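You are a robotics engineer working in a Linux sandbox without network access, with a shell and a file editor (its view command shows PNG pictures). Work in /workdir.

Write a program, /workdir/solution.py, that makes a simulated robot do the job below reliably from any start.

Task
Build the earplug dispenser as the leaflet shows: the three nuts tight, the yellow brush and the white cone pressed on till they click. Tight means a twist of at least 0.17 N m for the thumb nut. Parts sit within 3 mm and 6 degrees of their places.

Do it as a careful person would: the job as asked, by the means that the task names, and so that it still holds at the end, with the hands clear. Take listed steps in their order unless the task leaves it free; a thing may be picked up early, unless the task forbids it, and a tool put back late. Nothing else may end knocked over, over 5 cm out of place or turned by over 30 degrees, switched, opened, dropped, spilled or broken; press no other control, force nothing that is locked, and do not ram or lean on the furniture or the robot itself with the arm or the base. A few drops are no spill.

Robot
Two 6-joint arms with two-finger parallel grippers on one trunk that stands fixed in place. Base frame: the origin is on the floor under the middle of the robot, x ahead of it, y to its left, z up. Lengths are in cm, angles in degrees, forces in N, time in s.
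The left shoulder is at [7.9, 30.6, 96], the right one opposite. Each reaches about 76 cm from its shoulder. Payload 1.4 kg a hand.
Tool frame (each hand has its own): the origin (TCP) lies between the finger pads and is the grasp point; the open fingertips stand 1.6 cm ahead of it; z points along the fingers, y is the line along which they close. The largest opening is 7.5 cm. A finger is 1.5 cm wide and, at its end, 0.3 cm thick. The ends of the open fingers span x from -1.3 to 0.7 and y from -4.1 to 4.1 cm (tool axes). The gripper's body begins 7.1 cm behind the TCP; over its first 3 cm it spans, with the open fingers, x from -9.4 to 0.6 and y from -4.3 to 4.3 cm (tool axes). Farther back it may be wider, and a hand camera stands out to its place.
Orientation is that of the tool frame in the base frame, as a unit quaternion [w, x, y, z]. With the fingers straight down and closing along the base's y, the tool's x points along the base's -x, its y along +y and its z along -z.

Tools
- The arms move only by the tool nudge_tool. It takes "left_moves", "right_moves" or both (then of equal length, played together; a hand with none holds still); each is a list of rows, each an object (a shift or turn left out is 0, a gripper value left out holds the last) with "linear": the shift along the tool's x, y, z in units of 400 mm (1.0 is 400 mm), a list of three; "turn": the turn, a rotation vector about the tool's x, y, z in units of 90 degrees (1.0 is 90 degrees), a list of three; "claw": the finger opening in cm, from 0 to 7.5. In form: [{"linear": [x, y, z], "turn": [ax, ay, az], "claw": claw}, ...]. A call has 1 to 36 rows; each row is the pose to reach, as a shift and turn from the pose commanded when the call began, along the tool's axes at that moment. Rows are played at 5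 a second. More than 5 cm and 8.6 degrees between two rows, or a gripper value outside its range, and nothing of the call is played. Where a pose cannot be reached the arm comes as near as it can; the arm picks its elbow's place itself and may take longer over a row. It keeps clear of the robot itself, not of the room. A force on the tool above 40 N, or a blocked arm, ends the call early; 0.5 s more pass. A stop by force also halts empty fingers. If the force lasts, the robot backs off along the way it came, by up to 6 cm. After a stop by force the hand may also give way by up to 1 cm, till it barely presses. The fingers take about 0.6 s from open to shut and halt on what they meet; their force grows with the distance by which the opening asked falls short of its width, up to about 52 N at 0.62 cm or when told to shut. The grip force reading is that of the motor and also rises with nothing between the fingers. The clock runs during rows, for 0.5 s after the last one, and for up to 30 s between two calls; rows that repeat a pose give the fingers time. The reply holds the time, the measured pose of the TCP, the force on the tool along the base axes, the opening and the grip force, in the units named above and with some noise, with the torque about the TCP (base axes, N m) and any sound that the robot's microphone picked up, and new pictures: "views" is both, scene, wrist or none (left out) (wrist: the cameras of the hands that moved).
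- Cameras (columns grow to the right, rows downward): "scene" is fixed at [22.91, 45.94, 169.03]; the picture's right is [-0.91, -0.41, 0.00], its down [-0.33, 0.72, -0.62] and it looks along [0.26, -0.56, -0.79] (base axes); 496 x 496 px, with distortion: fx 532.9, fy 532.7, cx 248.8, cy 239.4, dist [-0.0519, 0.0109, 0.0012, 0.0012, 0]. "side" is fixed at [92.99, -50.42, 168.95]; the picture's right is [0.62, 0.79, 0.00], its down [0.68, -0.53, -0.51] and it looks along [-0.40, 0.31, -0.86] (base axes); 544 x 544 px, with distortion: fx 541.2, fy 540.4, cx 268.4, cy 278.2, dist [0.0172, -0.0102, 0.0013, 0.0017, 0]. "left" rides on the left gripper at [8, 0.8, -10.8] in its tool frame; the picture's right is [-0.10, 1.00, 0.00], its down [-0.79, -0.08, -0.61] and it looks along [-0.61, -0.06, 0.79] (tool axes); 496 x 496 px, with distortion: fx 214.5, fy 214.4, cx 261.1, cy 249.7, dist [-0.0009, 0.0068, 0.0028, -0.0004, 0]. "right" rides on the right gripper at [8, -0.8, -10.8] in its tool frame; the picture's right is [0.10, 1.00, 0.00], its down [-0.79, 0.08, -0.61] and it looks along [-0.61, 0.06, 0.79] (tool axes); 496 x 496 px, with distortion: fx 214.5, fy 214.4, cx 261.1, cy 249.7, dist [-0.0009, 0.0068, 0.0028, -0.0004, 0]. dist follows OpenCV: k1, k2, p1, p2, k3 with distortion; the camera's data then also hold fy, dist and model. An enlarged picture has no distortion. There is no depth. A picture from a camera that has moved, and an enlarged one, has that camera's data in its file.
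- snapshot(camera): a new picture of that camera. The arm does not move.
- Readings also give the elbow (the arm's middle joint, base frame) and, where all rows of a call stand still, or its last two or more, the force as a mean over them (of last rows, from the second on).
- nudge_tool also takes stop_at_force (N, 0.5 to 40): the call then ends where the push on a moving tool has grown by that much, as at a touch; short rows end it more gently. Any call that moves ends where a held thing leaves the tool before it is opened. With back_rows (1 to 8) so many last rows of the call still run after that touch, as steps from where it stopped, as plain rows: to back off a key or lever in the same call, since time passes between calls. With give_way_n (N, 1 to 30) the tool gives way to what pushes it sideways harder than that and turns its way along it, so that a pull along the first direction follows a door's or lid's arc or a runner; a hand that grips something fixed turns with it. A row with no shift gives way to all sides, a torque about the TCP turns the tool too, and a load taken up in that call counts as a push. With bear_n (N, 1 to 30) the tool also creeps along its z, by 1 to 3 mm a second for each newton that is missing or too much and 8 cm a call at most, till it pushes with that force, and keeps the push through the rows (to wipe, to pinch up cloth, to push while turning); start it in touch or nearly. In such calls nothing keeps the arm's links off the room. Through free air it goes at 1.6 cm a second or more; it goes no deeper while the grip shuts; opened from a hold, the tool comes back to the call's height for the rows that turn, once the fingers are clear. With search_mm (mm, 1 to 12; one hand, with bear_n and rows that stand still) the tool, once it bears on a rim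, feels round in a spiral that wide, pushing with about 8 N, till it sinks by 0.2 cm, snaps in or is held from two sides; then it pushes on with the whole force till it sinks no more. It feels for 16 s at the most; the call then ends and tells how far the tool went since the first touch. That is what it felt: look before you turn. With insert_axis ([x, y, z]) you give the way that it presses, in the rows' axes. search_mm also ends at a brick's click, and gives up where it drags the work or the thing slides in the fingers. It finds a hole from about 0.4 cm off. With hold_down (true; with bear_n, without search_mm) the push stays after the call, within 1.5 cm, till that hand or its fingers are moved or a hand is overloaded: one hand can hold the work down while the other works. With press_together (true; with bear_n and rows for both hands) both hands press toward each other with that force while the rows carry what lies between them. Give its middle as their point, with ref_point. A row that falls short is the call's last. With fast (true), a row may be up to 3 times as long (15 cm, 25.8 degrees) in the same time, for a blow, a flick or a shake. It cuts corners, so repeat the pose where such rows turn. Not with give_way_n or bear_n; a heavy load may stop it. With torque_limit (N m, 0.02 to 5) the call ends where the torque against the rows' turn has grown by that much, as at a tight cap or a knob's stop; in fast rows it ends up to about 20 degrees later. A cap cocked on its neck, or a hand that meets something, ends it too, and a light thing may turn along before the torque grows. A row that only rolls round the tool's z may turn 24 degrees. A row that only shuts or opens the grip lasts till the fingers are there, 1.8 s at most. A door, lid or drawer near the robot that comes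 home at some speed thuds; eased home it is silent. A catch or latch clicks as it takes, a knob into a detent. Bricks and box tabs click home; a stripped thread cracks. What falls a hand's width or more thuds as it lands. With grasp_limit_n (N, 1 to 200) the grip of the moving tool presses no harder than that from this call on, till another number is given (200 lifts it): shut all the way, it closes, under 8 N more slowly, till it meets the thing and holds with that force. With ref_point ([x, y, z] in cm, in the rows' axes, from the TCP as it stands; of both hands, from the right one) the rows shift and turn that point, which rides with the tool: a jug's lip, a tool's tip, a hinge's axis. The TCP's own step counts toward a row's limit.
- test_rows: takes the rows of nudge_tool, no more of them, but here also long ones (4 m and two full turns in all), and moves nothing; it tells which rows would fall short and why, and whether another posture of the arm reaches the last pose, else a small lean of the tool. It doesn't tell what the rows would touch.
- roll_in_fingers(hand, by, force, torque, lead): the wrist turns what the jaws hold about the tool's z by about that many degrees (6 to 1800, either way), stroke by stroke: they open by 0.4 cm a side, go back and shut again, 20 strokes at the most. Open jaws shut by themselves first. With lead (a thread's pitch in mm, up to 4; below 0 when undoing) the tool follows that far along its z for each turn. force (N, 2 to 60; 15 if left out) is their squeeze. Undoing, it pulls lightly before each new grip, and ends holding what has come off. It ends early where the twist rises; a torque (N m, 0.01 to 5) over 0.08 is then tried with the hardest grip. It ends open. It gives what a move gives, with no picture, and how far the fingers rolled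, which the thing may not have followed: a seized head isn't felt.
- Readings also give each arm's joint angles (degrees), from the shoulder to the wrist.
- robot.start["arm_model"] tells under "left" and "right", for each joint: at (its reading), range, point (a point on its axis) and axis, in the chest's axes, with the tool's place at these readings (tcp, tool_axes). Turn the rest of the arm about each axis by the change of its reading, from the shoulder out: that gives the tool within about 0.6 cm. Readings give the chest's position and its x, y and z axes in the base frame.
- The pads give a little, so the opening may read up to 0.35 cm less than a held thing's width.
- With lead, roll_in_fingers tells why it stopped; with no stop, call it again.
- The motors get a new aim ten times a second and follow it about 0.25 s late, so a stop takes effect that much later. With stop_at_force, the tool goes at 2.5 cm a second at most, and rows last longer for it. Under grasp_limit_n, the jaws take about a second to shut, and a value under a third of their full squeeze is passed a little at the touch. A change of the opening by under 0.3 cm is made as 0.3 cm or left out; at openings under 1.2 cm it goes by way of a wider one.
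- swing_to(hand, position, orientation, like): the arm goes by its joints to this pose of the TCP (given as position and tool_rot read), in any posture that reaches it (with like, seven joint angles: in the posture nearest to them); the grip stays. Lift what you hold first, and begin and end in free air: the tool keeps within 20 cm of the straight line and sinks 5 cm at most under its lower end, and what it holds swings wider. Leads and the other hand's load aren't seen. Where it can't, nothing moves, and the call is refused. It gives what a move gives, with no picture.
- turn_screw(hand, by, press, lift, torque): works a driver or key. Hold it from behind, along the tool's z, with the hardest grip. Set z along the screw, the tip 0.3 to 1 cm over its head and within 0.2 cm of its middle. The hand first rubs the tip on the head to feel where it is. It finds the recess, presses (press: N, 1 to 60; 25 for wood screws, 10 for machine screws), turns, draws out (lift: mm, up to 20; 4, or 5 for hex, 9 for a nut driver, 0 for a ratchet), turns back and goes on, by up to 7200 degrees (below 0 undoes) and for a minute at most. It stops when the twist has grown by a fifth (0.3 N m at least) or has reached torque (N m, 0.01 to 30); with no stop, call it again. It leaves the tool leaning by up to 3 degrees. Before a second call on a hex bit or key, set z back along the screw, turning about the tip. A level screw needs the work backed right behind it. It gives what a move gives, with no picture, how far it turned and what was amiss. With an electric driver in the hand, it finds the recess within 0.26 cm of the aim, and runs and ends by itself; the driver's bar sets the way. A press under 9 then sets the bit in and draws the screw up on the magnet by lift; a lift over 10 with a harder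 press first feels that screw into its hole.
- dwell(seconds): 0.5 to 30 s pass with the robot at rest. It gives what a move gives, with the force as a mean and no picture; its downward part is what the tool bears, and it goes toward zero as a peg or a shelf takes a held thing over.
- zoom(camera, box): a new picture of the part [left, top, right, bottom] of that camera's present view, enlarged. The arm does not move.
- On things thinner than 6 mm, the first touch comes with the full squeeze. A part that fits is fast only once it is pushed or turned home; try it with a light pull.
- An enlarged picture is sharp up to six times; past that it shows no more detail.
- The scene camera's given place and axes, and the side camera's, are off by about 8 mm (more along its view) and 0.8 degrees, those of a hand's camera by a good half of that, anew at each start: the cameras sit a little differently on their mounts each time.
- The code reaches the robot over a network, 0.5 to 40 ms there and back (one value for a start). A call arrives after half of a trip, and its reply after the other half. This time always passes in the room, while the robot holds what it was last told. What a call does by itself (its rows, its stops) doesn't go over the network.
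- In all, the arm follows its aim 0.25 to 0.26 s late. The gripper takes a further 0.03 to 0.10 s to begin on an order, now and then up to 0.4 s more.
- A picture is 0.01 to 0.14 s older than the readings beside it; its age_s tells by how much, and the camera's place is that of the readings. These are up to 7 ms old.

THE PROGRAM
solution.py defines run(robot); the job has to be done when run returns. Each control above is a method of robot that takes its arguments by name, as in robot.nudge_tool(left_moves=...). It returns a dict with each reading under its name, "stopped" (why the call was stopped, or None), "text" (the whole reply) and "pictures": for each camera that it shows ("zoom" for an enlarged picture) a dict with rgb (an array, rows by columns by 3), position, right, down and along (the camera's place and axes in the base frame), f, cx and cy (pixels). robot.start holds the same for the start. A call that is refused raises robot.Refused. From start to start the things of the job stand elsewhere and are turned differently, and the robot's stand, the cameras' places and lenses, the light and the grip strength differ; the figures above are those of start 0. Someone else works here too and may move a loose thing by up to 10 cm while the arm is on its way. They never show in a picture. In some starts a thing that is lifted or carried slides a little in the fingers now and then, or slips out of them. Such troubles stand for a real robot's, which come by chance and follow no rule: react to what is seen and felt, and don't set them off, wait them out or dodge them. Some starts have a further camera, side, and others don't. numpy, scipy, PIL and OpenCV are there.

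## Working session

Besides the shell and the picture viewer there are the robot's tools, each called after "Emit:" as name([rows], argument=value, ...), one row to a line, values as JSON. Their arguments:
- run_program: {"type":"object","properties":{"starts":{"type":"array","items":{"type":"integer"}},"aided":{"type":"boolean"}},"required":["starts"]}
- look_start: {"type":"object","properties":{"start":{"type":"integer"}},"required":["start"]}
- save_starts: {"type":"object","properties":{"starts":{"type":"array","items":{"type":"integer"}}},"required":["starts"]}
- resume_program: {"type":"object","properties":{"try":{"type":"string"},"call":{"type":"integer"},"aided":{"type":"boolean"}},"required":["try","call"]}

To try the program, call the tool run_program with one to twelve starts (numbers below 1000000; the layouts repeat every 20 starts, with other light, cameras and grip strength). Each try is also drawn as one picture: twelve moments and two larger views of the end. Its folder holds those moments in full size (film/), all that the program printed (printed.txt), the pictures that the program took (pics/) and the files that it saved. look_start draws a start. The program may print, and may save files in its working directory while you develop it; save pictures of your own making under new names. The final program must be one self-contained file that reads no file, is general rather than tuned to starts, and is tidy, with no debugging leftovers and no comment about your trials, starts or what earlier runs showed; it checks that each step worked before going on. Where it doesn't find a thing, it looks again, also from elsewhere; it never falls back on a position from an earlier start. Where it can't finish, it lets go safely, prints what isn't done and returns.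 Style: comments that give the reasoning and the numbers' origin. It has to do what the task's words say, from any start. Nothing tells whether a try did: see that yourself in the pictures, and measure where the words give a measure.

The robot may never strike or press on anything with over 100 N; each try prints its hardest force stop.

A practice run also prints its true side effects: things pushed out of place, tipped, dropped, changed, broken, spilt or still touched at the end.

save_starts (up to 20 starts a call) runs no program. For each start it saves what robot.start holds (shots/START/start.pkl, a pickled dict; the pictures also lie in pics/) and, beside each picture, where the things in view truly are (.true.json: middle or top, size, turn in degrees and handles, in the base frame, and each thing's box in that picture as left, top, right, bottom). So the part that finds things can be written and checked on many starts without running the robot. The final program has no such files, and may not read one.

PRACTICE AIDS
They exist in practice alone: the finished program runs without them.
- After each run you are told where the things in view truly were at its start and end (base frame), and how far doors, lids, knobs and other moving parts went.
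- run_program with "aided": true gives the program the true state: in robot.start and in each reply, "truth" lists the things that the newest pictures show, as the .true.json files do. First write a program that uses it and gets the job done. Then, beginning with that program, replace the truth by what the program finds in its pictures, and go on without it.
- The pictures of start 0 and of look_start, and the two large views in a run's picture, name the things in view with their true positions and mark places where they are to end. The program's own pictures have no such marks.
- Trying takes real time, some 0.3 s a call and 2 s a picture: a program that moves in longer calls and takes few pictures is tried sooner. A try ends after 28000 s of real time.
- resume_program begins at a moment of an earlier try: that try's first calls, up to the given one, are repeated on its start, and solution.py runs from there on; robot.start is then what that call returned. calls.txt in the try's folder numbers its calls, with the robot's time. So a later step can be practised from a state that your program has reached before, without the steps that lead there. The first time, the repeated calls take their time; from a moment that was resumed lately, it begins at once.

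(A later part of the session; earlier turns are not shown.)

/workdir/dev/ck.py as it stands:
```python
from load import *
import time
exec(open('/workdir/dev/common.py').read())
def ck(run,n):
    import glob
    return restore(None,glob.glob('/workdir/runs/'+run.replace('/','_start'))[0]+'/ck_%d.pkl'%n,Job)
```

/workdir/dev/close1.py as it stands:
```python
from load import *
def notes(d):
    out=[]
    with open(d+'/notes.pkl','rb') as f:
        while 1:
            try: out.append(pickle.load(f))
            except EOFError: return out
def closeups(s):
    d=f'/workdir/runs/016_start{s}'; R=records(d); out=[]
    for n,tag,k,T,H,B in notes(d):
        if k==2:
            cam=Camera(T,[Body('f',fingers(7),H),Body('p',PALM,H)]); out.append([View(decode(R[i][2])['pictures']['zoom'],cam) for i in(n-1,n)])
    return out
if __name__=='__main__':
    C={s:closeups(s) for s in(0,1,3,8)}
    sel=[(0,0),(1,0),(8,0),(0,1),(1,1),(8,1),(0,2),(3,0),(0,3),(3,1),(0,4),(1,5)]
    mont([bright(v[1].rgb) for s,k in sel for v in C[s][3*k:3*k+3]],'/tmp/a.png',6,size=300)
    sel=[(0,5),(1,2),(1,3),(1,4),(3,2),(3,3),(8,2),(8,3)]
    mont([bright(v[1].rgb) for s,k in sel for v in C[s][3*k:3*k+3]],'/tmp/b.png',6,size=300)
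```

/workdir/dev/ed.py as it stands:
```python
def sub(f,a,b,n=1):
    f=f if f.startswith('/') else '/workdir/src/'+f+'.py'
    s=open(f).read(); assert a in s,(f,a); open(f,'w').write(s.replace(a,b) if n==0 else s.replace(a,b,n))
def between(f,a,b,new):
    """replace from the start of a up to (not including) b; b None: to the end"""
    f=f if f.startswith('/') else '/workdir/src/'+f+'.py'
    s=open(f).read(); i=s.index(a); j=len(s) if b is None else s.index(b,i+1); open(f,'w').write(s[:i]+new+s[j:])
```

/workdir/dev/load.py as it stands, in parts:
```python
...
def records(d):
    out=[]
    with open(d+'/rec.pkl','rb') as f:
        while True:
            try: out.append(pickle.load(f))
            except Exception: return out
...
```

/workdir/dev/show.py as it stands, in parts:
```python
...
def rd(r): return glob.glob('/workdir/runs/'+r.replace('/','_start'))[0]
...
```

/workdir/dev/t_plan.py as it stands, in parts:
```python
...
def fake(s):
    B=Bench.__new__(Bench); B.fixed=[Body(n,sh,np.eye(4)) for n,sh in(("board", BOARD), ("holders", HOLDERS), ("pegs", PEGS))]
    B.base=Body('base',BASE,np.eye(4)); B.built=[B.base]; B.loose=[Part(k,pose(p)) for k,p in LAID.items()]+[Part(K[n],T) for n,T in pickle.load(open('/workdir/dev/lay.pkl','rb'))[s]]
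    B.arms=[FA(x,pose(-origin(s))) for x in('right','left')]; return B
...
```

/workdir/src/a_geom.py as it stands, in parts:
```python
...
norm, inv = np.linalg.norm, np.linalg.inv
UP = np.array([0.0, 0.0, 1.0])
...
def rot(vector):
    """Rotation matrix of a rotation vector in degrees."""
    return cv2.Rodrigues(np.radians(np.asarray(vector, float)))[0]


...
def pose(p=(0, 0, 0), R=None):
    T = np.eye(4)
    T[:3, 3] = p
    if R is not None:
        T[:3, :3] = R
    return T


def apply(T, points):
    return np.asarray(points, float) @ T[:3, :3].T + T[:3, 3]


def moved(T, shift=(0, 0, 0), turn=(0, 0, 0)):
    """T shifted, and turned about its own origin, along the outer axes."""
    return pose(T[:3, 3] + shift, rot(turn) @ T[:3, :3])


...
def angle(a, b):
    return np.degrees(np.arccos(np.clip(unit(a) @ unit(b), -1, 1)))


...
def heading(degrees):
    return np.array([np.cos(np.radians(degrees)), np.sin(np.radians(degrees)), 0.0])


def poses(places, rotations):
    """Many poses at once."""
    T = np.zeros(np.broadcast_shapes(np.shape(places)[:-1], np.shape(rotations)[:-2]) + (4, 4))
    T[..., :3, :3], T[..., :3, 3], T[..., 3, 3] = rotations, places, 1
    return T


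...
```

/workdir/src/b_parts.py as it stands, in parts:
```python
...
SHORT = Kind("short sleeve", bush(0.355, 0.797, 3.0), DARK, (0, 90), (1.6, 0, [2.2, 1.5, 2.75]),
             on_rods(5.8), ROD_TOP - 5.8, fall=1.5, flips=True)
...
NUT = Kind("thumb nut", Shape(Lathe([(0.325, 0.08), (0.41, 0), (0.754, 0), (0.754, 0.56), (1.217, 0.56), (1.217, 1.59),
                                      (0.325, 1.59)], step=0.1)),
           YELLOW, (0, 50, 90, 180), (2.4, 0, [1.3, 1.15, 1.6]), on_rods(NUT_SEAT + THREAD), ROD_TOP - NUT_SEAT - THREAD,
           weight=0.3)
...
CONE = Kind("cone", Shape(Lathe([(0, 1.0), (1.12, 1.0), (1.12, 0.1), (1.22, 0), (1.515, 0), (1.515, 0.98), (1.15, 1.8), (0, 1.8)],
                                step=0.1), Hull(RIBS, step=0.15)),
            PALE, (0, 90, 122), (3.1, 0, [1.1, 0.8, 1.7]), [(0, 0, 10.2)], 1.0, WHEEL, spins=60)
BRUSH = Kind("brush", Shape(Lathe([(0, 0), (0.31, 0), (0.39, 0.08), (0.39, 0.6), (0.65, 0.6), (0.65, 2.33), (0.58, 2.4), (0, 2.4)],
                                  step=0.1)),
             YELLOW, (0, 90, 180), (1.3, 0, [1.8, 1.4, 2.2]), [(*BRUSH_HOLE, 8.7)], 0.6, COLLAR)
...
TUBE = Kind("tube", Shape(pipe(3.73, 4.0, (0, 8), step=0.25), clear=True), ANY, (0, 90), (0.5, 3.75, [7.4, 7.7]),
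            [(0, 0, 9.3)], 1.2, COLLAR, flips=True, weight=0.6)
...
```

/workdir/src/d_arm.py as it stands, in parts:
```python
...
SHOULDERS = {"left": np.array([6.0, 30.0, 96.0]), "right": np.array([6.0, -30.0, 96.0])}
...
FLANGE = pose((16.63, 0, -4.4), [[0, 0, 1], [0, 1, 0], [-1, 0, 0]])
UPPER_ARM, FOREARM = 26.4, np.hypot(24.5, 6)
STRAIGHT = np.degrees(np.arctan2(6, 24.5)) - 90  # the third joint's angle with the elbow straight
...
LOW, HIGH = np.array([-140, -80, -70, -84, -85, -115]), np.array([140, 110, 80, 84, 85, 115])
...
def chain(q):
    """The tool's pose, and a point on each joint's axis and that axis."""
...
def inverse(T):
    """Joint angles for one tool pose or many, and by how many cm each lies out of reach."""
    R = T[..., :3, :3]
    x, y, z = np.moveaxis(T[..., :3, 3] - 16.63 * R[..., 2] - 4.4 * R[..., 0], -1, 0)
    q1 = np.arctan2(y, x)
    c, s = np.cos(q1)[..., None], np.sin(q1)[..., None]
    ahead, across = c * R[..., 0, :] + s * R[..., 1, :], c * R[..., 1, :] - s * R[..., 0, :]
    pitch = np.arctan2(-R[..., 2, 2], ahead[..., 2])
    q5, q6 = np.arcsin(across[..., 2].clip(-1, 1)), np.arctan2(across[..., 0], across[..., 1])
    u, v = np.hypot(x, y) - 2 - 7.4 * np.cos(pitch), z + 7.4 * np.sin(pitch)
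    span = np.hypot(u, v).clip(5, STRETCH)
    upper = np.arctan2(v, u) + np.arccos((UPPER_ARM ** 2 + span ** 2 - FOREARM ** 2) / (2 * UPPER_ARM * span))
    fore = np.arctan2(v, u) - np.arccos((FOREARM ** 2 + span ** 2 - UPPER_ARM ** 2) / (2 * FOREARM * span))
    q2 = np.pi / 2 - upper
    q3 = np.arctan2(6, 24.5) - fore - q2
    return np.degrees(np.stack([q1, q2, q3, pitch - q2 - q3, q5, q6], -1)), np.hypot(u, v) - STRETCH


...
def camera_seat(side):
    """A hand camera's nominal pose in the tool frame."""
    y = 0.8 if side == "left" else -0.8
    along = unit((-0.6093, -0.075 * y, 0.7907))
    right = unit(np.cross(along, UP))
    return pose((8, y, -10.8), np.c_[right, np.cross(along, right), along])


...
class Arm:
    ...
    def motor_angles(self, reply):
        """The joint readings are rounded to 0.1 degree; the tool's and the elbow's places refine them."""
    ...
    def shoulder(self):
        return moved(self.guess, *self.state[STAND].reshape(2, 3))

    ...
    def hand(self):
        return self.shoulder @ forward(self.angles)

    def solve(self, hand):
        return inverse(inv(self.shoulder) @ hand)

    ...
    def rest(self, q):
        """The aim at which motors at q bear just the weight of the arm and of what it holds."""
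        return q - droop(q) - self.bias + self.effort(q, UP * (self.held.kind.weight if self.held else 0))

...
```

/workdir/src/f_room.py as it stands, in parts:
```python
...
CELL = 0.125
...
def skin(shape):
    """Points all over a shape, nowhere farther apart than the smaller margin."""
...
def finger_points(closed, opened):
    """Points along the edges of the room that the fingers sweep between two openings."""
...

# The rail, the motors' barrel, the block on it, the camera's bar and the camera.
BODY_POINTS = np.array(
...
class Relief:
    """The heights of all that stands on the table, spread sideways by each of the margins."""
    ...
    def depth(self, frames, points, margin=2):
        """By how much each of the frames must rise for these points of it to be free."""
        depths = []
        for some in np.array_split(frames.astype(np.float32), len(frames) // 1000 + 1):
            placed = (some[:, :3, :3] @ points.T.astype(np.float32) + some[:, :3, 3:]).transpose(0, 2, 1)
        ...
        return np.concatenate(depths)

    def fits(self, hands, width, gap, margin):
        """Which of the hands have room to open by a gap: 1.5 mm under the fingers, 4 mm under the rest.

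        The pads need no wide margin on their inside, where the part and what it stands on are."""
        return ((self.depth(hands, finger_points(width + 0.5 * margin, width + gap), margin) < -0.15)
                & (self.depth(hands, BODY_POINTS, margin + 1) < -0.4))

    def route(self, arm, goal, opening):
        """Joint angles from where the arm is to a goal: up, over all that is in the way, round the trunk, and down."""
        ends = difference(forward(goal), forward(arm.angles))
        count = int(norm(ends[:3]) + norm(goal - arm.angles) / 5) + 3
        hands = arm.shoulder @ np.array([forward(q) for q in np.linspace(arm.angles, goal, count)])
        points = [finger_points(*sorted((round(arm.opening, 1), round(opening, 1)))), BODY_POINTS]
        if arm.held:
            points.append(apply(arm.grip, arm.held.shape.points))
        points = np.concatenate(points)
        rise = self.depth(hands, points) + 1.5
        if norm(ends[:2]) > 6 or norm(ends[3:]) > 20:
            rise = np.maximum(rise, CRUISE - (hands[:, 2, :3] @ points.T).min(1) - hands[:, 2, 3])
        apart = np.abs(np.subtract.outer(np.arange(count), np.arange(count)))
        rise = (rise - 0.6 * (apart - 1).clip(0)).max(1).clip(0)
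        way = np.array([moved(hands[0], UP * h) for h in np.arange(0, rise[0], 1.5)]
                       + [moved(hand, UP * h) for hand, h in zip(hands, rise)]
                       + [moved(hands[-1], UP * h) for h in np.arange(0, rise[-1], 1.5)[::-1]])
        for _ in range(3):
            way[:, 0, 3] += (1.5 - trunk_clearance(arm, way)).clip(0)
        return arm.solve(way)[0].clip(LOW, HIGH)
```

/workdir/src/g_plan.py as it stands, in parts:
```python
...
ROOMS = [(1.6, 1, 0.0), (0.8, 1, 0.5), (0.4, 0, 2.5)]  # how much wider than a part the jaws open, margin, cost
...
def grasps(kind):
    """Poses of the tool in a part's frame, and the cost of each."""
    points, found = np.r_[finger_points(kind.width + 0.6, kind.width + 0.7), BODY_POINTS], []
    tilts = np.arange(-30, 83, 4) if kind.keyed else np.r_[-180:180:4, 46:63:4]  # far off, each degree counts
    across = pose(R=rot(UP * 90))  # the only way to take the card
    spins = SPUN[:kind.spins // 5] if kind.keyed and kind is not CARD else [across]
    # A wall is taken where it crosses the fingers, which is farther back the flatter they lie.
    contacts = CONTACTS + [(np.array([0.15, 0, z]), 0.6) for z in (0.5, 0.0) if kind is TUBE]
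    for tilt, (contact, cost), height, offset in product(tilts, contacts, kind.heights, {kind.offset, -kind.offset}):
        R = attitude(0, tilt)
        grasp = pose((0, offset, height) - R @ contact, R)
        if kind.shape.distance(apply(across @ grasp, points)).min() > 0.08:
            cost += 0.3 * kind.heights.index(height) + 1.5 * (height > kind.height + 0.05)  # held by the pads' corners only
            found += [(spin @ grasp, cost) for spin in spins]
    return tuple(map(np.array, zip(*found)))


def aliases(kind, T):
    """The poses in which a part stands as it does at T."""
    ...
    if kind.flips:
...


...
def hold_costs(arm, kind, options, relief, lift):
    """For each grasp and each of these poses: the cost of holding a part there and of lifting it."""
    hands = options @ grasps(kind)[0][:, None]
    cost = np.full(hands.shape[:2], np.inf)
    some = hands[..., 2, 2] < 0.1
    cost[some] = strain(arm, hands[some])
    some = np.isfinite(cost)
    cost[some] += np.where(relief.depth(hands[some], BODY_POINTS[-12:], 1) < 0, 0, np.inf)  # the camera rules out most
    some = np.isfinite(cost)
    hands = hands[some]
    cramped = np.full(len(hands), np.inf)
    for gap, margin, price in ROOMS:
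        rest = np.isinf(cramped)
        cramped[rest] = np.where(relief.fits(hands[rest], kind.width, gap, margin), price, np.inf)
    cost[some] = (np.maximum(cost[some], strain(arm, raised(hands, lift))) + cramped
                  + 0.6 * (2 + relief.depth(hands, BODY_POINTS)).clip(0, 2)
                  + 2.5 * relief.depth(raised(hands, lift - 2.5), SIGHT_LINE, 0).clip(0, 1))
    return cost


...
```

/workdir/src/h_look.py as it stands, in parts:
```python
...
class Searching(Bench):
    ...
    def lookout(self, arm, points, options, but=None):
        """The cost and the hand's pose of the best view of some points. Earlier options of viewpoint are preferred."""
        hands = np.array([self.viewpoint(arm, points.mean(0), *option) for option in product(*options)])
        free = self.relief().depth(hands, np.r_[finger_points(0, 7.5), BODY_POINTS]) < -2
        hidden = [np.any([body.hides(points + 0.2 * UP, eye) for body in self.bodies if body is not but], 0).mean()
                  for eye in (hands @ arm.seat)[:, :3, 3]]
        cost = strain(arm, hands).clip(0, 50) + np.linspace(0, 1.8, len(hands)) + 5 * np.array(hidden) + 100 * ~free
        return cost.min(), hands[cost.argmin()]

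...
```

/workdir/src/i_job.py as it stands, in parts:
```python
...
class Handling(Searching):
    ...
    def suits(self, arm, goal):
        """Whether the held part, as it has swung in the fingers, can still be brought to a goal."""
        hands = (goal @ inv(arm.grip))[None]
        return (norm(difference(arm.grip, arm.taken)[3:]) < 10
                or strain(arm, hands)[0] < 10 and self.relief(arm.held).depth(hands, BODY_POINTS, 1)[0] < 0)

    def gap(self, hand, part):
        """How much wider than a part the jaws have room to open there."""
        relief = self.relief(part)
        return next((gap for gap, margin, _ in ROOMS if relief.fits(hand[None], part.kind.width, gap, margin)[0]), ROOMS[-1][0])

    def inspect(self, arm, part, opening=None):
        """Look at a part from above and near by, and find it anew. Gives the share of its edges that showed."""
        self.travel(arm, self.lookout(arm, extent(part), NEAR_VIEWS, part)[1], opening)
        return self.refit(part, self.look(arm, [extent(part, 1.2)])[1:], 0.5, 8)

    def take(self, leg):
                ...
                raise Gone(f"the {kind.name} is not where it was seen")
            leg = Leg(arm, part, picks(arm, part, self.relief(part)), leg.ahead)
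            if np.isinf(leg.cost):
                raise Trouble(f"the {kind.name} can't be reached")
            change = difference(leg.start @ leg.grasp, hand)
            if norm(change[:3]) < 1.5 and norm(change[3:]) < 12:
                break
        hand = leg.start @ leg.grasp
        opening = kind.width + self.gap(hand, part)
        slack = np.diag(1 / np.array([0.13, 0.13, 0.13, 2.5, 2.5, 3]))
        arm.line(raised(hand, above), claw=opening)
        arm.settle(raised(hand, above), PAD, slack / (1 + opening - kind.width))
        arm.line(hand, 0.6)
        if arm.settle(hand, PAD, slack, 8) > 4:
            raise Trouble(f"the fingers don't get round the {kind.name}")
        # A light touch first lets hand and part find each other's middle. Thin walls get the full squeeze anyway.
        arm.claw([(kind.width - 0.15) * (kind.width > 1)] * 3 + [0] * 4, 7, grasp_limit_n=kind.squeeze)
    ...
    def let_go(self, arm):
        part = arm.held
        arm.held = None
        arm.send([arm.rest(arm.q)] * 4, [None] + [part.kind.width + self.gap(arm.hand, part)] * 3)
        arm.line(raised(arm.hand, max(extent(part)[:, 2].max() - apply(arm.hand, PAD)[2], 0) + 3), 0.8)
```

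```bash
cd /workdir/dev; sed -n 410,440p ../runs/030_start169/log.txt | cut -c1-200; ls ../runs/030_start169/ | head -50 | tr '\n' ' '; cat > s_.py <<'E'
from ck import *
from show import *
import re
ns=sorted(int(re.findall(r'ck_(\d+)',f)[0]) for f in glob.glob(rd('030/169')+'/ck_*')); print(ns)
B=ck('030/169',max(n for n in ns if n<700)); A=B.arms[0]
R=records(rd('030/169'))
P=np.concatenate([apply(b.T,skin(b.shape)) for b in B.built])
for i in range(690,735):
    n,k,r=R[i]
    if n=='zoom': continue
    A.q=A.motor_angles(r); T,p,ax=chain(A.angles); q=A.angles
    F=A.shoulder@pose(p[3],rot(UP*q[0])@rot((0,q[1]+q[2],0)))
    L=apply(inv(F),P)
    d=np.hypot(np.hypot(L[:,1],L[:,2]),L[:,0].clip(0)); j=d.argmin()
    print(i,q.round(0),'J4',F[:3,3],'near',L[j],'%.2f'%d[j],P[j],r['right_ft_force'],'leant' in r['text'])
E
timeout 200 python s_.py
```

```text
658 stroke 0.11 2.32 11.90 0.07
660 settle 0 0.88
662 stroke 0.05 2.32 11.70 0.05
664 settle 0 0.74
683 tighten 220 [ 0.02 0.01 0. -0.03 0.01 0.01 0.05 0.03 0.01 0.04 -0.03 -0.01 0.08 0.11 0.12 0.23 0.26 0.34] 2.24
688 look right 0.54 0.53 2.94 [ 0.02 -0.06 0.1 0.07 0.25 -0.06]
688 nut 0.70 9.25 [-0.11 0.1 0. 0. 0. -0.08]
688 SAVED real 3435
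688 LEG thumb nut right 1.84 True 1281.50
691 look right 0.63 0.63 0.98 [ 0.05 -0.01 -0.01 -0.02 -0.14 -0.01]
691 refit thumb nut 0.60 [-21.8 -2.83 -1.11] 0.02
694 look right 0.51 0.53 0.76 [ 0. -0.02 -0.01 -0.06 -0.02 0.04]
694 refit thumb nut 0.49 [-21.72 -2.81 -1.11] 0.04
705 settle 10 2.52
706 STOP ['the right forearm leant on something, up to 47 N', 'hardest press of base, trunk or arm so far: 32 N', 'stops so far: 1', 'stopped in row 8 (right hand): the arm was blocked (forearm on som
707 TROUBLE stopped in row 8 (right hand): the arm was blocked (forearm on something outside); the commanded pose is now the measured one
708 LEG thumb nut right 2.97 True 1313.50
711 look right 0.62 0.61 0.58 [ 0.01 -0. -0.01 -0.02 -0.03 0.05]
711 refit thumb nut 0.64 [-21.8 -2.84 -1.12] 0.00
714 look right 0.54 0.52 0.85 [-0.01 -0.01 0.03 0. 0.08 -0.05]
714 refit thumb nut 0.43 [-21.74 -2.86 -1.1 ] 0.02
722 STOP ['the right forearm leant on something, up to 40 N', 'hardest press of base, trunk or arm so far: 40 N', 'stops so far: 2', 'stopped in row 4 (right hand): the arm was blocked (forearm on som
723 TROUBLE stopped in row 4 (right hand): the arm was blocked (forearm on something outside); the commanded pose is now the measured one
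724 LEG thumb nut right 4.20 True 1339.10
727 look right 0.60 0.60 0.92 [-0. -0. -0.02 -0.07 0.04 -0.02]
727 refit thumb nut 0.71 [-21.81 -2.84 -1.11] 0.02
730 look right 0.56 0.54 2.90 [ 0.03 0.05 -0. 0.15 0.1 -0.08]
730 refit thumb nut 0.54 [-21.85 -2.84 -1.11] 0.02
732 settle 1 0.38
734 settle 1 1.08
735 took thumb nut right 2.24 55.70 [ 0.05 -0.08 0.08 -0.02 -0.1 -0.71]
calls.txt ck_130.pkl ck_171.pkl ck_200.pkl ck_229.pkl ck_274.pkl ck_302.pkl ck_329.pkl ck_355.pkl ck_396.pkl ck_424.pkl ck_470.pkl ck_503.pkl ck_589.pkl ck_619.pkl ck_688.pkl ck_770.pkl ck_833.pkl ck_84.pkl ck_865.pkl ck_892.pkl ck_946.pkl ck_979.pkl film film.png log.txt notes.pkl printed.txt rec.pkl solution.py [84, 130, 171, 200, 229, 274, 302, 329, 355, 396, 424, 470, 503, 589, 619, 688, 770, 833, 865, 892, 946, 979]
692 [-7. 33. 30. 57.  3.  7.] J4 [-6.7  -5.97 24.33] near [13.65  0.3  -2.6 ] 13.90 [-2.5  -6.1  11.08] [-1.6, -0.5, 0.8] False
695 [-7. 36. 30. 54.  4.  7.] J4 [-6.72 -5.96 22.7 ] near [12.31  0.28 -1.1 ] 12.36 [-2.5  -6.1  11.08] [-0.7, 0.4, 1.7] True
696 [-7. 36. 30. 54.  4.  7.] J4 [-6.72 -5.97 22.7 ] near [12.31  0.3  -1.11] 12.37 [-2.5  -6.1  11.08] [-1.6, 0.9, 2.2] True
697 [-8. 36. 30. 54.  4.  7.] J4 [-6.73 -6.1  22.69] near [12.3   0.44 -1.11] 12.36 [-2.5  -6.1  11.08] [-0.5, 0.6, 1.4] True
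698 [-7. 36. 30. 53.  4.  7.] J4 [-6.71 -6.06 22.64] near [12.25  0.39 -1.08] 12.30 [-2.5  -6.1  11.08] [-2.8, 0.3, 3.2] True
699 [-7. 36. 30. 53.  4.  7.] J4 [-6.71 -5.93 22.65] near [12.26  0.25 -1.08] 12.31 [-2.5  -6.1  11.08] [-1.1, -0.2, 2.0] True
700 [-7. 36. 30. 53.  4.  7.] J4 [-6.7  -5.89 22.62] near [12.23  0.21 -1.06] 12.28 [-2.5  -6.1  11.08] [-2.8, 0.1, 2.4] True
701 [-7. 36. 30. 53.  4.  7.] J4 [-6.69 -5.94 22.63] near [12.24  0.26 -1.09] 12.29 [-2.5  -6.1  11.08] [-1.9, 0.5, 3.9] True
702 [-7. 36. 30. 53.  4.  7.] J4 [-6.7  -5.92 22.62] near [12.23  0.24 -1.07] 12.28 [-2.5  -6.1  11.08] [-2.6, 0.8, 3.5] True
703 [-7. 36. 30. 53.  4.  7.] J4 [-6.67 -5.93 22.61] near [12.21  0.25 -1.1 ] 12.26 [-2.5  -6.1  11.08] [-1.9, 0.3, 3.2] True
704 [-7. 36. 30. 53.  4.  7.] J4 [-6.66 -5.98 22.59] near [12.18  0.3  -1.09] 12.24 [-2.5  -6.1  11.08] [-2.8, 0.2, 4.0] True
705 [-7. 36. 30. 53.  4.  7.] J4 [-6.67 -6.05 22.58] near [12.18  0.38 -1.08] 12.23 [-2.5  -6.1  11.08] [-2.9, 0.6, 5.1] True
706 [-7. 36. 30. 55.  4.  6.] J4 [-6.47 -5.91 22.66] near [12.16  0.2  -1.37] 12.24 [-2.5  -6.1  11.08] [-2.0, 0.3, 2.2] True
707 [-7. 36. 30. 55.  4.  6.] J4 [-6.5  -5.94 22.76] near [12.26  0.24 -1.43] 12.35 [-2.5  -6.1  11.08] [0.4, -0.1, 0.4] True
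708 [-7. 31. 28. 61.  4.  6.] J4 [-6.18 -5.93 26.  ] near [14.57  0.19 -4.88] 15.37 [-2.5  -6.1  11.08] [0.6, -0.2, 0.0] True
709 [-9. 18. 42. 43.  4. 18.] J4 [-12.3   -6.13  28.07] near [19.56  1.28 -0.48] 19.61 [-2.5  -6.1  11.08] [-1.2, -0.4, -1.1] False
712 [-3. 36. 25. 64.  1.  1.] J4 [-4.76 -3.73 24.05] near [12.41 -2.14 -4.45] 13.36 [-2.46 -5.96 11.08] [-1.2, 0.4, 4.0] True
715 [-3. 36. 25. 62.  1.  1.] J4 [-4.86 -3.73 23.86] near [12.33 -2.14 -4.16] 13.19 [-2.46 -5.96 11.08] [-2.8, 0.9, 8.5] True
716 [-3. 37. 25. 62.  1.  1.] J4 [-4.79 -3.68 23.48] near [12.02 -2.19 -3.9 ] 12.82 [-2.46 -5.96 11.08] [-5.7, -0.2, 7.8] True
717 [-3. 37. 25. 63.  1.  1.] J4 [-4.74 -3.82 23.48] near [11.99 -2.05 -3.97] 12.79 [-2.46 -5.96 11.08] [-6.0, 1.1, 7.5] True
718 [-3. 37. 25. 63.  1.  1.] J4 [-4.68 -3.83 23.47] near [11.94 -2.04 -4.03] 12.77 [-2.46 -5.96 11.08] [-4.5, -0.1, 7.6] True
719 [-3. 37. 25. 63.  1.  1.] J4 [-4.66 -3.83 23.46] near [11.93 -2.04 -4.04] 12.76 [-2.46 -5.96 11.08] [-4.4, -0.4, 9.1] True
720 [-3. 37. 25. 63.  1.  1.] J4 [-4.65 -3.88 23.43] near [11.9  -1.99 -4.02] 12.72 [-2.46 -5.96 11.08] [-5.1, 0.5, 9.8] True
721 [-3. 38. 24. 64.  1.  1.] J4 [-4.51 -3.81 23.45] near [11.83 -2.07 -4.21] 12.72 [-2.46 -5.96 11.08] [-4.1, -0.1, 8.6] True
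722 [-3. 36. 24. 65.  1.  1.] J4 [-4.52 -3.84 24.12] near [12.31 -2.04 -4.79] 13.37 [-2.46 -5.96 11.08] [-0.5, -0.9, 2.4] True
723 [-3. 36. 24. 65.  1.  1.] J4 [-4.51 -3.83 24.19] near [12.36 -2.04 -4.86] 13.43 [-2.46 -5.96 11.08] [-0.2, 0.0, 0.7] True
724 [-3. 31. 23. 71.  1.  1.] J4 [-4.54 -3.74 27.49] near [14.4  -2.13 -8.17] 16.69 [-2.46 -5.96 11.08] [-1.6, -0.3, -0.3] True
725 [-9. 18. 43. 43.  4. 18.] J4 [-12.37  -6.16  27.83] near [19.4   1.32 -0.09] 19.44 [-2.5  -6.1  11.08] [1.1, -0.3, -1.4] False
728 [-15.   4.  57.  33.   3.  49.] J4 [-19.04  -7.7   28.72] near [23.12  5.49  4.75] 24.23 [-2.5  -6.1  11.08] [-1.0, 0.2, -0.4] False
731 [-16.  10.  59.  26.   3.  49.] J4 [-19.17  -7.77  26.31] near [20.14  5.65  8.65] 22.63 [-2.6  -6.1  10.98] [-0.5, 0.6, 0.6] False
732 [-16.   9.  59.  26.   3.  49.] J4 [-19.22  -7.72  26.46] near [20.37  5.58  8.5 ] 22.77 [-2.6  -6.1  10.98] [0.3, -1.4, -1.1] False
733 [-16.  13.  60.  22.   3.  49.] J4 [-19.13  -7.77  24.99] near [18.19  5.63 10.46] 21.73 [-2.6  -6.1  10.98] [1.1, 0.1, -0.9] False
734 [-16.  12.  60.  22.   3.  49.] J4 [-19.23  -7.87  25.28] near [18.63  5.85 10.13] 22.00 [-2.6  -6.1  10.98] [-0.7, 0.4, 0.7] False
```

```bash
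cd /workdir/dev; ls ../runs/030_start169/film; cat > s_.py <<'E'
from show import *
R=records(rd('030/169'))
for i in (692,695,696,706,708,712,715,722): print(i,[l for l in R[i][2]['text'].split('\n') if not l.startswith(('left','chest','right_t','right_g','right_f','right_w'))])
E
timeout 200 python s_.py
```

```text
00_0s.png
01_47s.png
02_113s.png
03_197s.png
04_320s.png
05_442s.png
06_689s.png
07_894s.png
08_1105s.png
09_1367s.png
10_1603s.png
11_1907s.png
692 ['clock: 1291.3', 'right_position: [24.33, -29.61, 79.95]', 'right_joint angles: [-6.8, 32.2, 0.0, 120.3, 54.1, 84.6, 12.8]', 'right_elbow: [21.98, -31.91, 118.3]', "right joints allow a turn about the tool's z of: [110.0, -140.0]"]
695 ['clock: 1294.7', 'right_position: [24.21, -29.54, 78.39]', 'right_joint angles: [-6.8, 35.0, 0.0, 120.8, 51.0, 84.4, 12.7]', 'right_elbow: [22.99, -31.99, 117.59]', "right joints allow a turn about the tool's z of: [110.0, -140.0]", 'the right forearm leant on something, up to 9 N']
696 ['clock: 1296.0', 'right_position: [24.22, -29.57, 78.39]', 'right_joint angles: [-6.8, 35.0, 0.0, 120.8, 51.0, 84.4, 12.7]', 'right_elbow: [22.99, -31.99, 117.59]', "right joints allow a turn about the tool's z of: [110.0, -140.0]", 'the right forearm leant on something, up to 8 N']
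706 ['clock: 1310.0', 'right_position: [24.16, -29.6, 78.56]', 'right_joint angles: [-6.6, 35.4, 0.0, 120.2, 52.2, 84.4, 11.7]', 'right_elbow: [23.2, -32.01, 117.5]', "right joints allow a turn about the tool's z of: [110.0, -130.0]", 'the right forearm leant on something, up to 47 N', 'hardest press of base, trunk or arm so far: 32 N', 'stops so far: 1', 'stopped in row 8 (right hand): the arm was blocked (forearm on something outside); the commanded pose is now the measured one']
708 ['clock: 1313.5', 'right_position: [24.6, -29.61, 81.83]', 'right_joint angles: [-6.6, 30.4, 0.0, 118.2, 58.9, 84.4, 11.8]', 'right_elbow: [21.2, -31.79, 118.8]', "right joints allow a turn about the tool's z of: [110.0, -130.0]", 'the right forearm leant on something, up to 10 N', 'hardest press of base, trunk or arm so far: 32 N', 'stops so far: 1']
712 ['clock: 1322.5', 'right_position: [24.12, -29.53, 81.04]', 'right_joint angles: [-2.8, 35.4, 0.0, 115.4, 61.2, 87.3, 7.3]', 'right_elbow: [23.29, -30.79, 117.51]', "right joints allow a turn about the tool's z of: [110.0, -130.0]", 'the right forearm leant on something, up to 20 N', 'hardest press of base, trunk or arm so far: 32 N', 'stops so far: 1']
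715 ['clock: 1326.3', 'right_position: [24.3, -29.48, 80.59]', 'right_joint angles: [-2.8, 35.6, 0.0, 115.7, 59.8, 87.1, 7.3]', 'right_elbow: [23.29, -30.79, 117.51]', "right joints allow a turn about the tool's z of: [110.0, -130.0]", 'the right forearm leant on something, up to 34 N', 'hardest press of base, trunk or arm so far: 34 N', 'stops so far: 1']
722 ['clock: 1335.6', 'right_position: [24.16, -29.5, 81.31]', 'right_joint angles: [-2.9, 35.7, 0.0, 114.7, 62.4, 87.1, 7.5]', 'right_elbow: [23.4, -30.92, 117.52]', "right joints allow a turn about the tool's z of: [110.0, -130.0]", 'the right forearm leant on something, up to 40 N', 'hardest press of base, trunk or arm so far: 40 N', 'stops so far: 2', 'stopped in row 4 (right hand): the arm was blocked (forearm on something outside); the commanded pose is now the measured one']
```

View /workdir/runs/030_start169/film.png

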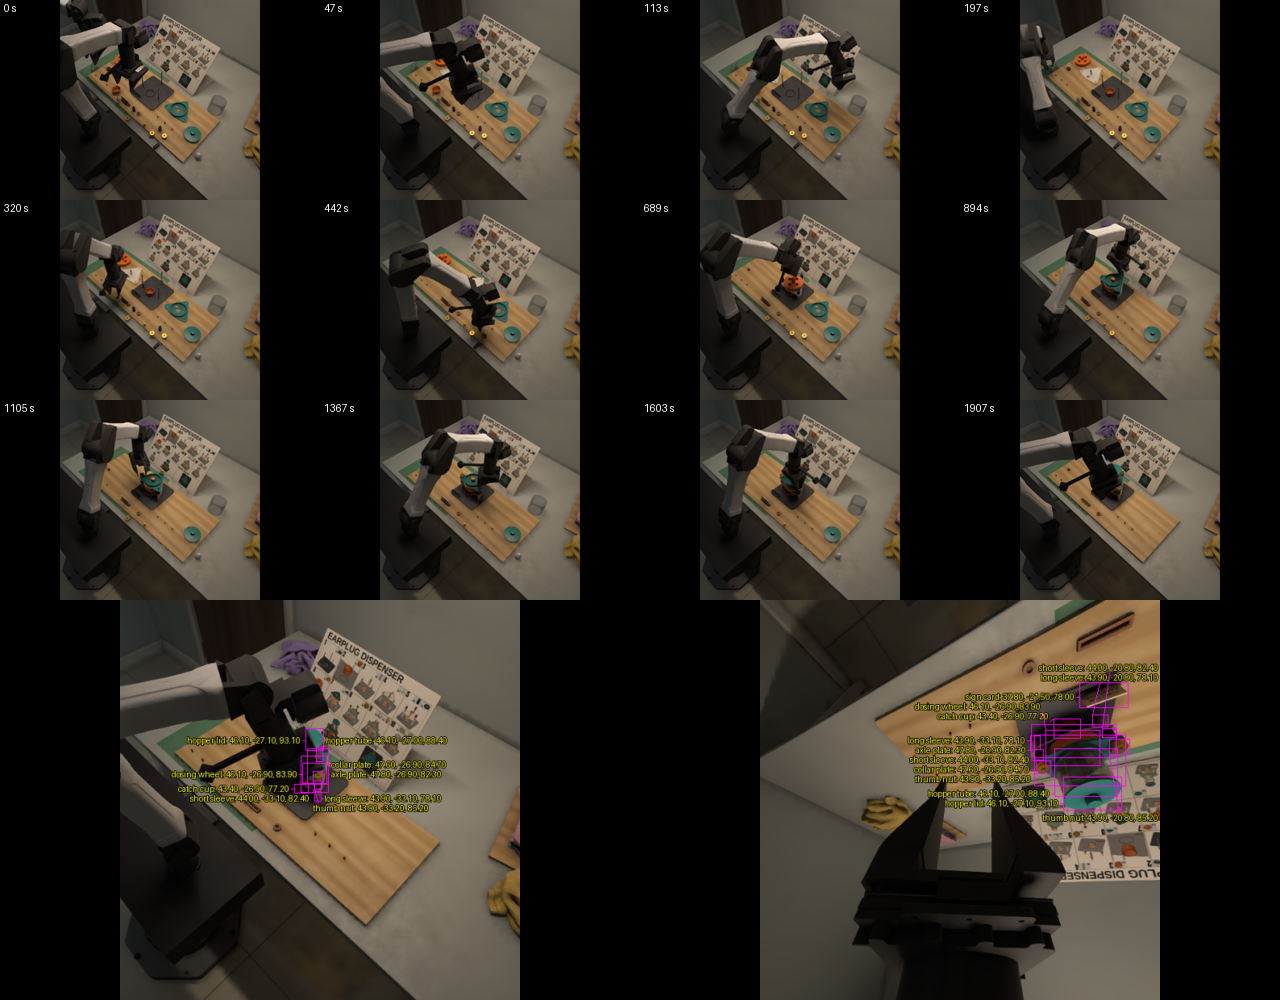

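```bash
cd /workdir/dev; cat > s_.py <<'E'
from ck import *
from show import *
B=ck('030/169',688); A=B.arms[0]
R=records(rd('030/169'))
P=np.concatenate([apply(b.T,skin(b.shape)) for b in B.built])
for i in (692,695,700,705,706,708,712,715,721,722,723,724):
    n,k,r=R[i]
    A.q=A.motor_angles(r); T,p,ax=chain(A.angles); q=A.angles
    F=A.shoulder@pose(p[4],rot(UP*q[0])@rot((0,q[1]+q[2]+q[3],0)))
    L=apply(inv(F),P)
    o=[]
    for rad in (2,3,3.5,4,5):
        m=np.hypot(L[:,0],L[:,1])<rad
        o.append('%.1f'%L[m,2].min() if m.any() else '-')
    print(i,q.round(0),'J5',F[:3,3],o,r['right_ft_force'])
print([ (j) for j in R[0][2]['arm_model']['right']] , R[0][2]['arm_model']['right'])
E
timeout 200 python s_.py; ls ../runs/012_start0 | head -30
```

```text
692 [-7. 33. 30. 57.  3.  7.] J5 [-10.19  -5.61  17.81] ['-', '9.9', '9.9', '9.9', '9.2'] [-1.6, -0.5, 0.8]
695 [-7. 36. 30. 54.  4.  7.] J5 [-10.23  -5.59  16.19] ['9.2', '9.1', '8.7', '8.5', '7.8'] [-0.7, 0.4, 1.7]
700 [-7. 36. 30. 53.  4.  7.] J5 [-10.19  -5.54  16.11] ['9.1', '8.9', '8.6', '8.4', '7.7'] [-2.8, 0.1, 2.4]
705 [-7. 36. 30. 53.  4.  7.] J5 [-10.17  -5.68  16.07] ['9.1', '8.9', '8.6', '8.3', '7.7'] [-2.9, 0.6, 5.1]
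706 [-7. 36. 30. 55.  4.  6.] J5 [-10.07  -5.55  16.21] ['9.1', '8.9', '8.6', '8.4', '7.7'] [-2.0, 0.3, 2.2]
708 [-7. 31. 28. 61.  4.  6.] J5 [-9.76 -5.57 19.53] ['-', '-', '-', '10.4', '10.4'] [0.6, -0.2, 0.0]
712 [-3. 36. 25. 64.  1.  1.] J5 [-8.85 -3.61 17.88] ['10.4', '9.0', '8.4', '8.1', '7.7'] [-1.2, 0.4, 4.0]
715 [-3. 36. 25. 62.  1.  1.] J5 [-8.86 -3.6  17.63] ['10.1', '8.7', '8.3', '7.8', '7.5'] [-2.8, 0.9, 8.5]
721 [-3. 38. 24. 64.  1.  1.] J5 [-8.68 -3.67 17.34] ['9.3', '8.2', '7.7', '7.5', '7.2'] [-4.1, -0.1, 8.6]
722 [-3. 36. 24. 65.  1.  1.] J5 [-8.69 -3.7  18.01] ['10.5', '9.1', '8.6', '8.1', '7.7'] [-0.5, -0.9, 2.4]
723 [-3. 36. 24. 65.  1.  1.] J5 [-8.68 -3.69 18.07] ['10.5', '9.2', '8.6', '8.2', '7.8'] [-0.2, 0.0, 0.7]
724 [-3. 31. 23. 71.  1.  1.] J5 [-8.7  -3.62 21.38] ['-', '15.0', '14.2', '13.5', '12.1'] [-1.6, -0.3, -0.3]
['at', 'range', 'point', 'axis', 'slides', 'tcp', 'tool_axes'] {'at': [1.04, -5.89, 0.0, 107.08, 77.84, 88.79, 0.41], 'range': [[-148.0, 173.0], [-88.0, 118.0], [0.0, 0.0], [2.0, 175.0], [-88.0, 88.0], [2.0, 178.0], [-118.0, 118.0]], 'point': [[6.0, -30.0, -4.09], [8.0, -29.96, 0.0], [8.0, -29.96, 0.0], [5.29, -30.01, 26.26], [30.49, -29.55, 27.39], [34.56, -29.48, 20.06], [30.67, -29.48, 16.46]], 'axis': [[0.0, 0.0, 1.0], [-0.0182, 0.9998, 0.0], [0.0, 0.0, 0.0], [-0.0182, 0.9998, 0.0], [-0.0182, 0.9998, 0.0], [-0.9997, -0.0182, -0.0169], [0.0165, 0.0215, -0.9996]], 'slides': [False, False, False, False, False, False, False], 'tcp': [26.49, -29.24, 3.3], 'tool_axes': [[-0.9998, -0.0111, -0.0168], [-0.0114, 0.9997, 0.0213], [0.0165, 0.0215, -0.9996]]}
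calls.txt
film
film.png
log.txt
printed.txt
rec.pkl
solution.py
```

View /workdir/runs/030_start169/film/02_113s.png

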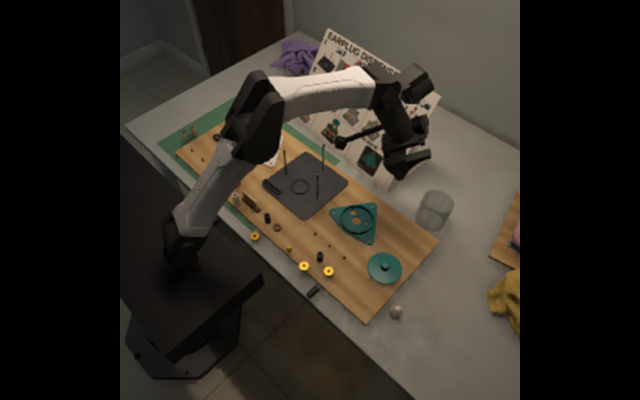

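```bash
cd /workdir/dev; cp -r ../src src_old4; cat > s_.py <<'E'
from ed import *
between('f_room',"# The rail, the motors' barrel","SIGHT_LINE",'''# The rail, the gripper's barrel, the block on it and the camera's bar.
BODY_POINTS = np.array(
    [*product(np.linspace(-9.4, 0.6, 7), np.linspace(-4.3, 4.3, 6), [-7.1]),
     *product((-9.4, 0.6), np.linspace(-4.3, 4.3, 6), [-9.0]),
     *[3.1 * heading(a) + (-4.4, 0, z) for a in range(0, 360, 45) for z in np.arange(-10.5, -21, -2)],
     *product([-9.2], (-1.2, 1.2), (-10.5, -12)),
     *product(np.arange(0, 8, 1.5), [0], [-11.7])])
# The camera is a drum behind its lens. It hangs under the fingers and so limits how flat they can lie.
CAMERA_POINTS = {side: apply(camera_seat(side), [heading(a) - UP * z for a in (90, *range(180, 361, 30)) for z in (0, 2.55)])
                 for side in SHOULDERS}
# The wrist's motor stands out from the last joint, and does not turn with it.
MOTOR_POINTS = np.array([(x, *r * heading(a)[:2]) for x, r in ((-4, 3.3), (-6.8, 3.3), (-9.6, 3.3), (-9.6, 1.3))
                         for a in range(0, 360, 36)])
''')
between('f_room',"    def fits(self","    def route(",'''    def body_depth(self, arm, hands, margin=2):
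        """The same for all of a hand but its fingers, and for its wrist."""
        unrolled = Rotation.from_rotvec(-arm.solve(hands)[0][:, 5:] * UP, degrees=True).as_matrix()
        return np.maximum(self.depth(hands, np.r_[BODY_POINTS, CAMERA_POINTS[arm.side]], margin),
                          self.depth(hands @ poses(WRIST, unrolled), MOTOR_POINTS))

    def fits(self, arm, hands, width, gap, margin):
        """Which of the hands have room to open by a gap: 1.5 mm under the fingers, 4 mm under the rest.

        The pads need no wide margin on their inside, where the part and what it stands on are."""
        return ((self.depth(hands, finger_points(width + 0.5 * margin, width + gap), margin) < -0.15)
                & (self.body_depth(arm, hands, margin + 1) < -0.4))

''')
sub('f_room',"round(opening, 1)))), BODY_POINTS]","round(opening, 1)))), CAMERA_POINTS[arm.side]]")
sub('f_room',"rise = self.depth(hands, points) + 1.5","rise = np.maximum(self.depth(hands, points), self.body_depth(arm, hands)) + 1.5")
sub('d_arm',"UPPER_ARM, FOREARM =","WRIST = inv(FLANGE)[:3, 3]  # where the last two axes meet, in the tool frame\nUPPER_ARM, FOREARM =")
sub('d_arm',"T[..., :3, 3] - 16.63 * R[..., 2] - 4.4 * R[..., 0]","T[..., :3, 3] + R @ WRIST")
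sub('g_plan',"kind.width + 0.7), BODY_POINTS], []","kind.width + 0.7), BODY_POINTS, CAMERA_POINTS[\"right\"]], []")
sub('g_plan',"BODY_POINTS[-12:], 1)","CAMERA_POINTS[arm.side], 1)")
sub('g_plan',"relief.fits(hands","relief.fits(arm, hands",0)
sub('g_plan',"relief.depth(hands, BODY_POINTS)","relief.body_depth(arm, hands)",0)
sub('h_look',"        free = self.relief().depth(hands, np.r_[finger_points(0, 7.5), BODY_POINTS]) < -2\n","        relief = self.relief()\n        free = np.maximum(relief.depth(hands, finger_points(0, 7.5)), relief.body_depth(arm, hands)) < -2\n")
sub('i_job',".depth(hands, BODY_POINTS, 1)[0]",".body_depth(arm, hands, 1)[0]")
between('i_job',"    def gap(self","    def inspect(",'''    def gap(self, arm, hand, part):
        """How much wider than a part the jaws have room to open there."""
        relief = self.relief(part)
        gaps = [gap for gap, margin, _ in ROOMS if relief.fits(arm, hand[None], part.kind.width, gap, margin)[0]]
        return max(gaps, default=ROOMS[-1][0])

''')
sub('i_job',"self.gap(hand, part)","self.gap(arm, hand, part)")
sub('i_job',"self.gap(arm.hand, part)","self.gap(arm, arm.hand, part)")
E
python s_.py; grep -n "BODY_POINTS" ../src/*.py; python -c "
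import scipy; print(scipy.__version__)
from scipy.spatial.transform import Rotation as R; import numpy as np
print(R.from_rotvec(np.zeros((0,3))).as_matrix().shape)"
cat > reach.py <<'E'
from t_plan import *
def reach(kind,R,slopes,tol=-.15,y=-18):
    B=fake(0); B.loose=[]; A=B.arms[0]
    import functools
    rel=Relief([]); rel.maps=[np.full_like(m,-1.1) for m in rel.maps]
    for m in rel.maps: m[:int((10.42+32)/CELL)+3]=0
    G,c=grasps(kind); out=[]
    for slope in slopes:
        best=(-99,)
        for x in (13,15,17):
            T=pose((x,y,-1.1-(kind.corners@R[2]).min()),R); T=moved(T,(np.array([x,y,0])-apply(T,kind.middle))*(1,1,0))
            lean=pose(UP*kind.heights[0],rot((0,slope,0)))@pose(-UP*kind.heights[0])
            H=((aliases(kind,T)@lean)@G[:,None]).reshape(-1,4,4); q,b=A.solve(H)
            ok=(np.minimum(q-LOW,HIGH-q).min(-1)>2)&(b<3)&(H[:,2,2]<.1); H,b=H[ok],b[ok]
            if not len(H): continue
            ok=rel.fits(A,H,kind.width,.4,0); H,b=H[ok],b[ok]
            if len(H): i=b.argmin(); out.append('%d:x%d %.1f(t%.0f)'%(slope,x,x-b[i]+tol,angle(H[i,:3,2],-UP)))
    print(kind.name,round(angle(R[:,2],UP)),' '.join(out))
if __name__=='__main__':
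    for k in (NUT,BRUSH,SHORT,CONE,TUBE): reach(k,np.eye(3),(0,14,-14,21,-21,28,-28,35,-35) if k is not TUBE else (0,10,-10))
E
timeout 500 python reach.py
```

```text
../src/f_room.py:49:BODY_POINTS = np.array(
../src/f_room.py:92:        return np.maximum(self.depth(hands, np.r_[BODY_POINTS, CAMERA_POINTS[arm.side]], margin),
../src/g_plan.py:18:    points, found = np.r_[finger_points(kind.width + 0.6, kind.width + 0.7), BODY_POINTS, CAMERA_POINTS["right"]], []
../src/g_plan.py:176:    costs[some] += np.where((relief.depth(hands[some], BODY_POINTS) > -0.8) | (strain(arm, hands[some]) > 2), np.inf, 0)
1.16.1
(0, 3, 3)
thumb nut 0 0:x13 15.3(t52) 0:x15 15.3(t52) 0:x17 15.3(t52) 14:x13 15.9(t53) 14:x15 15.9(t53) 14:x17 15.9(t53) -14:x13 16.1(t53) -14:x15 16.1(t53) -14:x17 16.1(t53) 21:x13 16.3(t53) 21:x15 16.3(t53) 21:x17 16.3(t53) -21:x13 17.1(t57) -21:x15 17.1(t57) -21:x17 17.1(t57) 28:x13 17.0(t55) 28:x15 17.0(t55) 28:x17 17.0(t55) -28:x13 17.7(t59) -28:x15 17.9(t59) -28:x17 17.9(t59) 35:x13 14.6(t46) 35:x15 15.4(t40) 35:x17 15.5(t40) -35:x13 14.6(t46) -35:x15 15.4(t40) -35:x17 15.5(t40)
brush 0 0:x13 15.9(t54) 0:x15 15.9(t54) 0:x17 15.9(t54) 14:x13 16.5(t55) 14:x15 16.5(t55) 14:x17 16.5(t55) -14:x13 17.0(t57) -14:x15 17.0(t57) -14:x17 17.0(t57) 21:x13 16.8(t55) 21:x15 16.8(t55) 21:x17 16.8(t55) -21:x13 17.6(t59) -21:x15 17.6(t59) -21:x17 17.6(t59) 28:x13 17.7(t57) 28:x15 17.7(t57) 28:x17 17.7(t57) -28:x13 18.3(t60) -28:x15 18.3(t60) -28:x17 18.3(t60) 35:x13 18.5(t60) 35:x15 18.5(t60) 35:x17 18.5(t60) -35:x13 19.1(t63) -35:x15 19.1(t63) -35:x17 19.1(t63)
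short sleeve 0 0:x13 16.5(t56) 0:x15 16.5(t56) 0:x17 16.5(t56) 14:x13 17.1(t57) 14:x15 17.1(t57) 14:x17 17.1(t57) -14:x13 17.3(t57) -14:x15 17.3(t57) -14:x17 17.3(t57) 21:x13 17.4(t57) 21:x15 17.4(t57) 21:x17 17.4(t57) -21:x13 18.1(t60) -21:x15 18.1(t60) -21:x17 18.2(t60) 28:x13 18.1(t59) 28:x15 18.1(t59) 28:x17 18.2(t59) -28:x13 18.8(t62) -28:x15 18.8(t62) -28:x17 18.8(t62) 35:x13 18.9(t61) 35:x15 18.9(t61) 35:x17 18.9(t61) -35:x13 19.5(t64) -35:x15 19.5(t64) -35:x17 19.5(t64)
cone 0 0:x13 15.5(t52) 0:x15 15.5(t52) 0:x17 15.5(t52) 14:x13 15.9(t53) 14:x15 15.9(t53) 14:x17 15.9(t53) -14:x13 16.5(t55) -14:x15 16.5(t55) -14:x17 16.5(t55) 21:x13 16.6(t55) 21:x15 16.7(t55) 21:x17 16.7(t55) -21:x13 17.1(t57) -21:x15 17.1(t57) -21:x17 17.1(t57) 28:x13 16.3(t55) 28:x15 17.1(t55) 28:x17 17.1(t55) -28:x13 17.4(t59) -28:x15 18.0(t59) -28:x17 18.0(t59)
tube 0 0:x13 20.4(t72) 0:x15 20.5(t72) 0:x17 20.5(t72) 10:x13 20.9(t68) 10:x15 20.9(t68) 10:x17 20.9(t68) -10:x13 20.9(t72) -10:x15 20.9(t72) -10:x17 20.9(t72)
```

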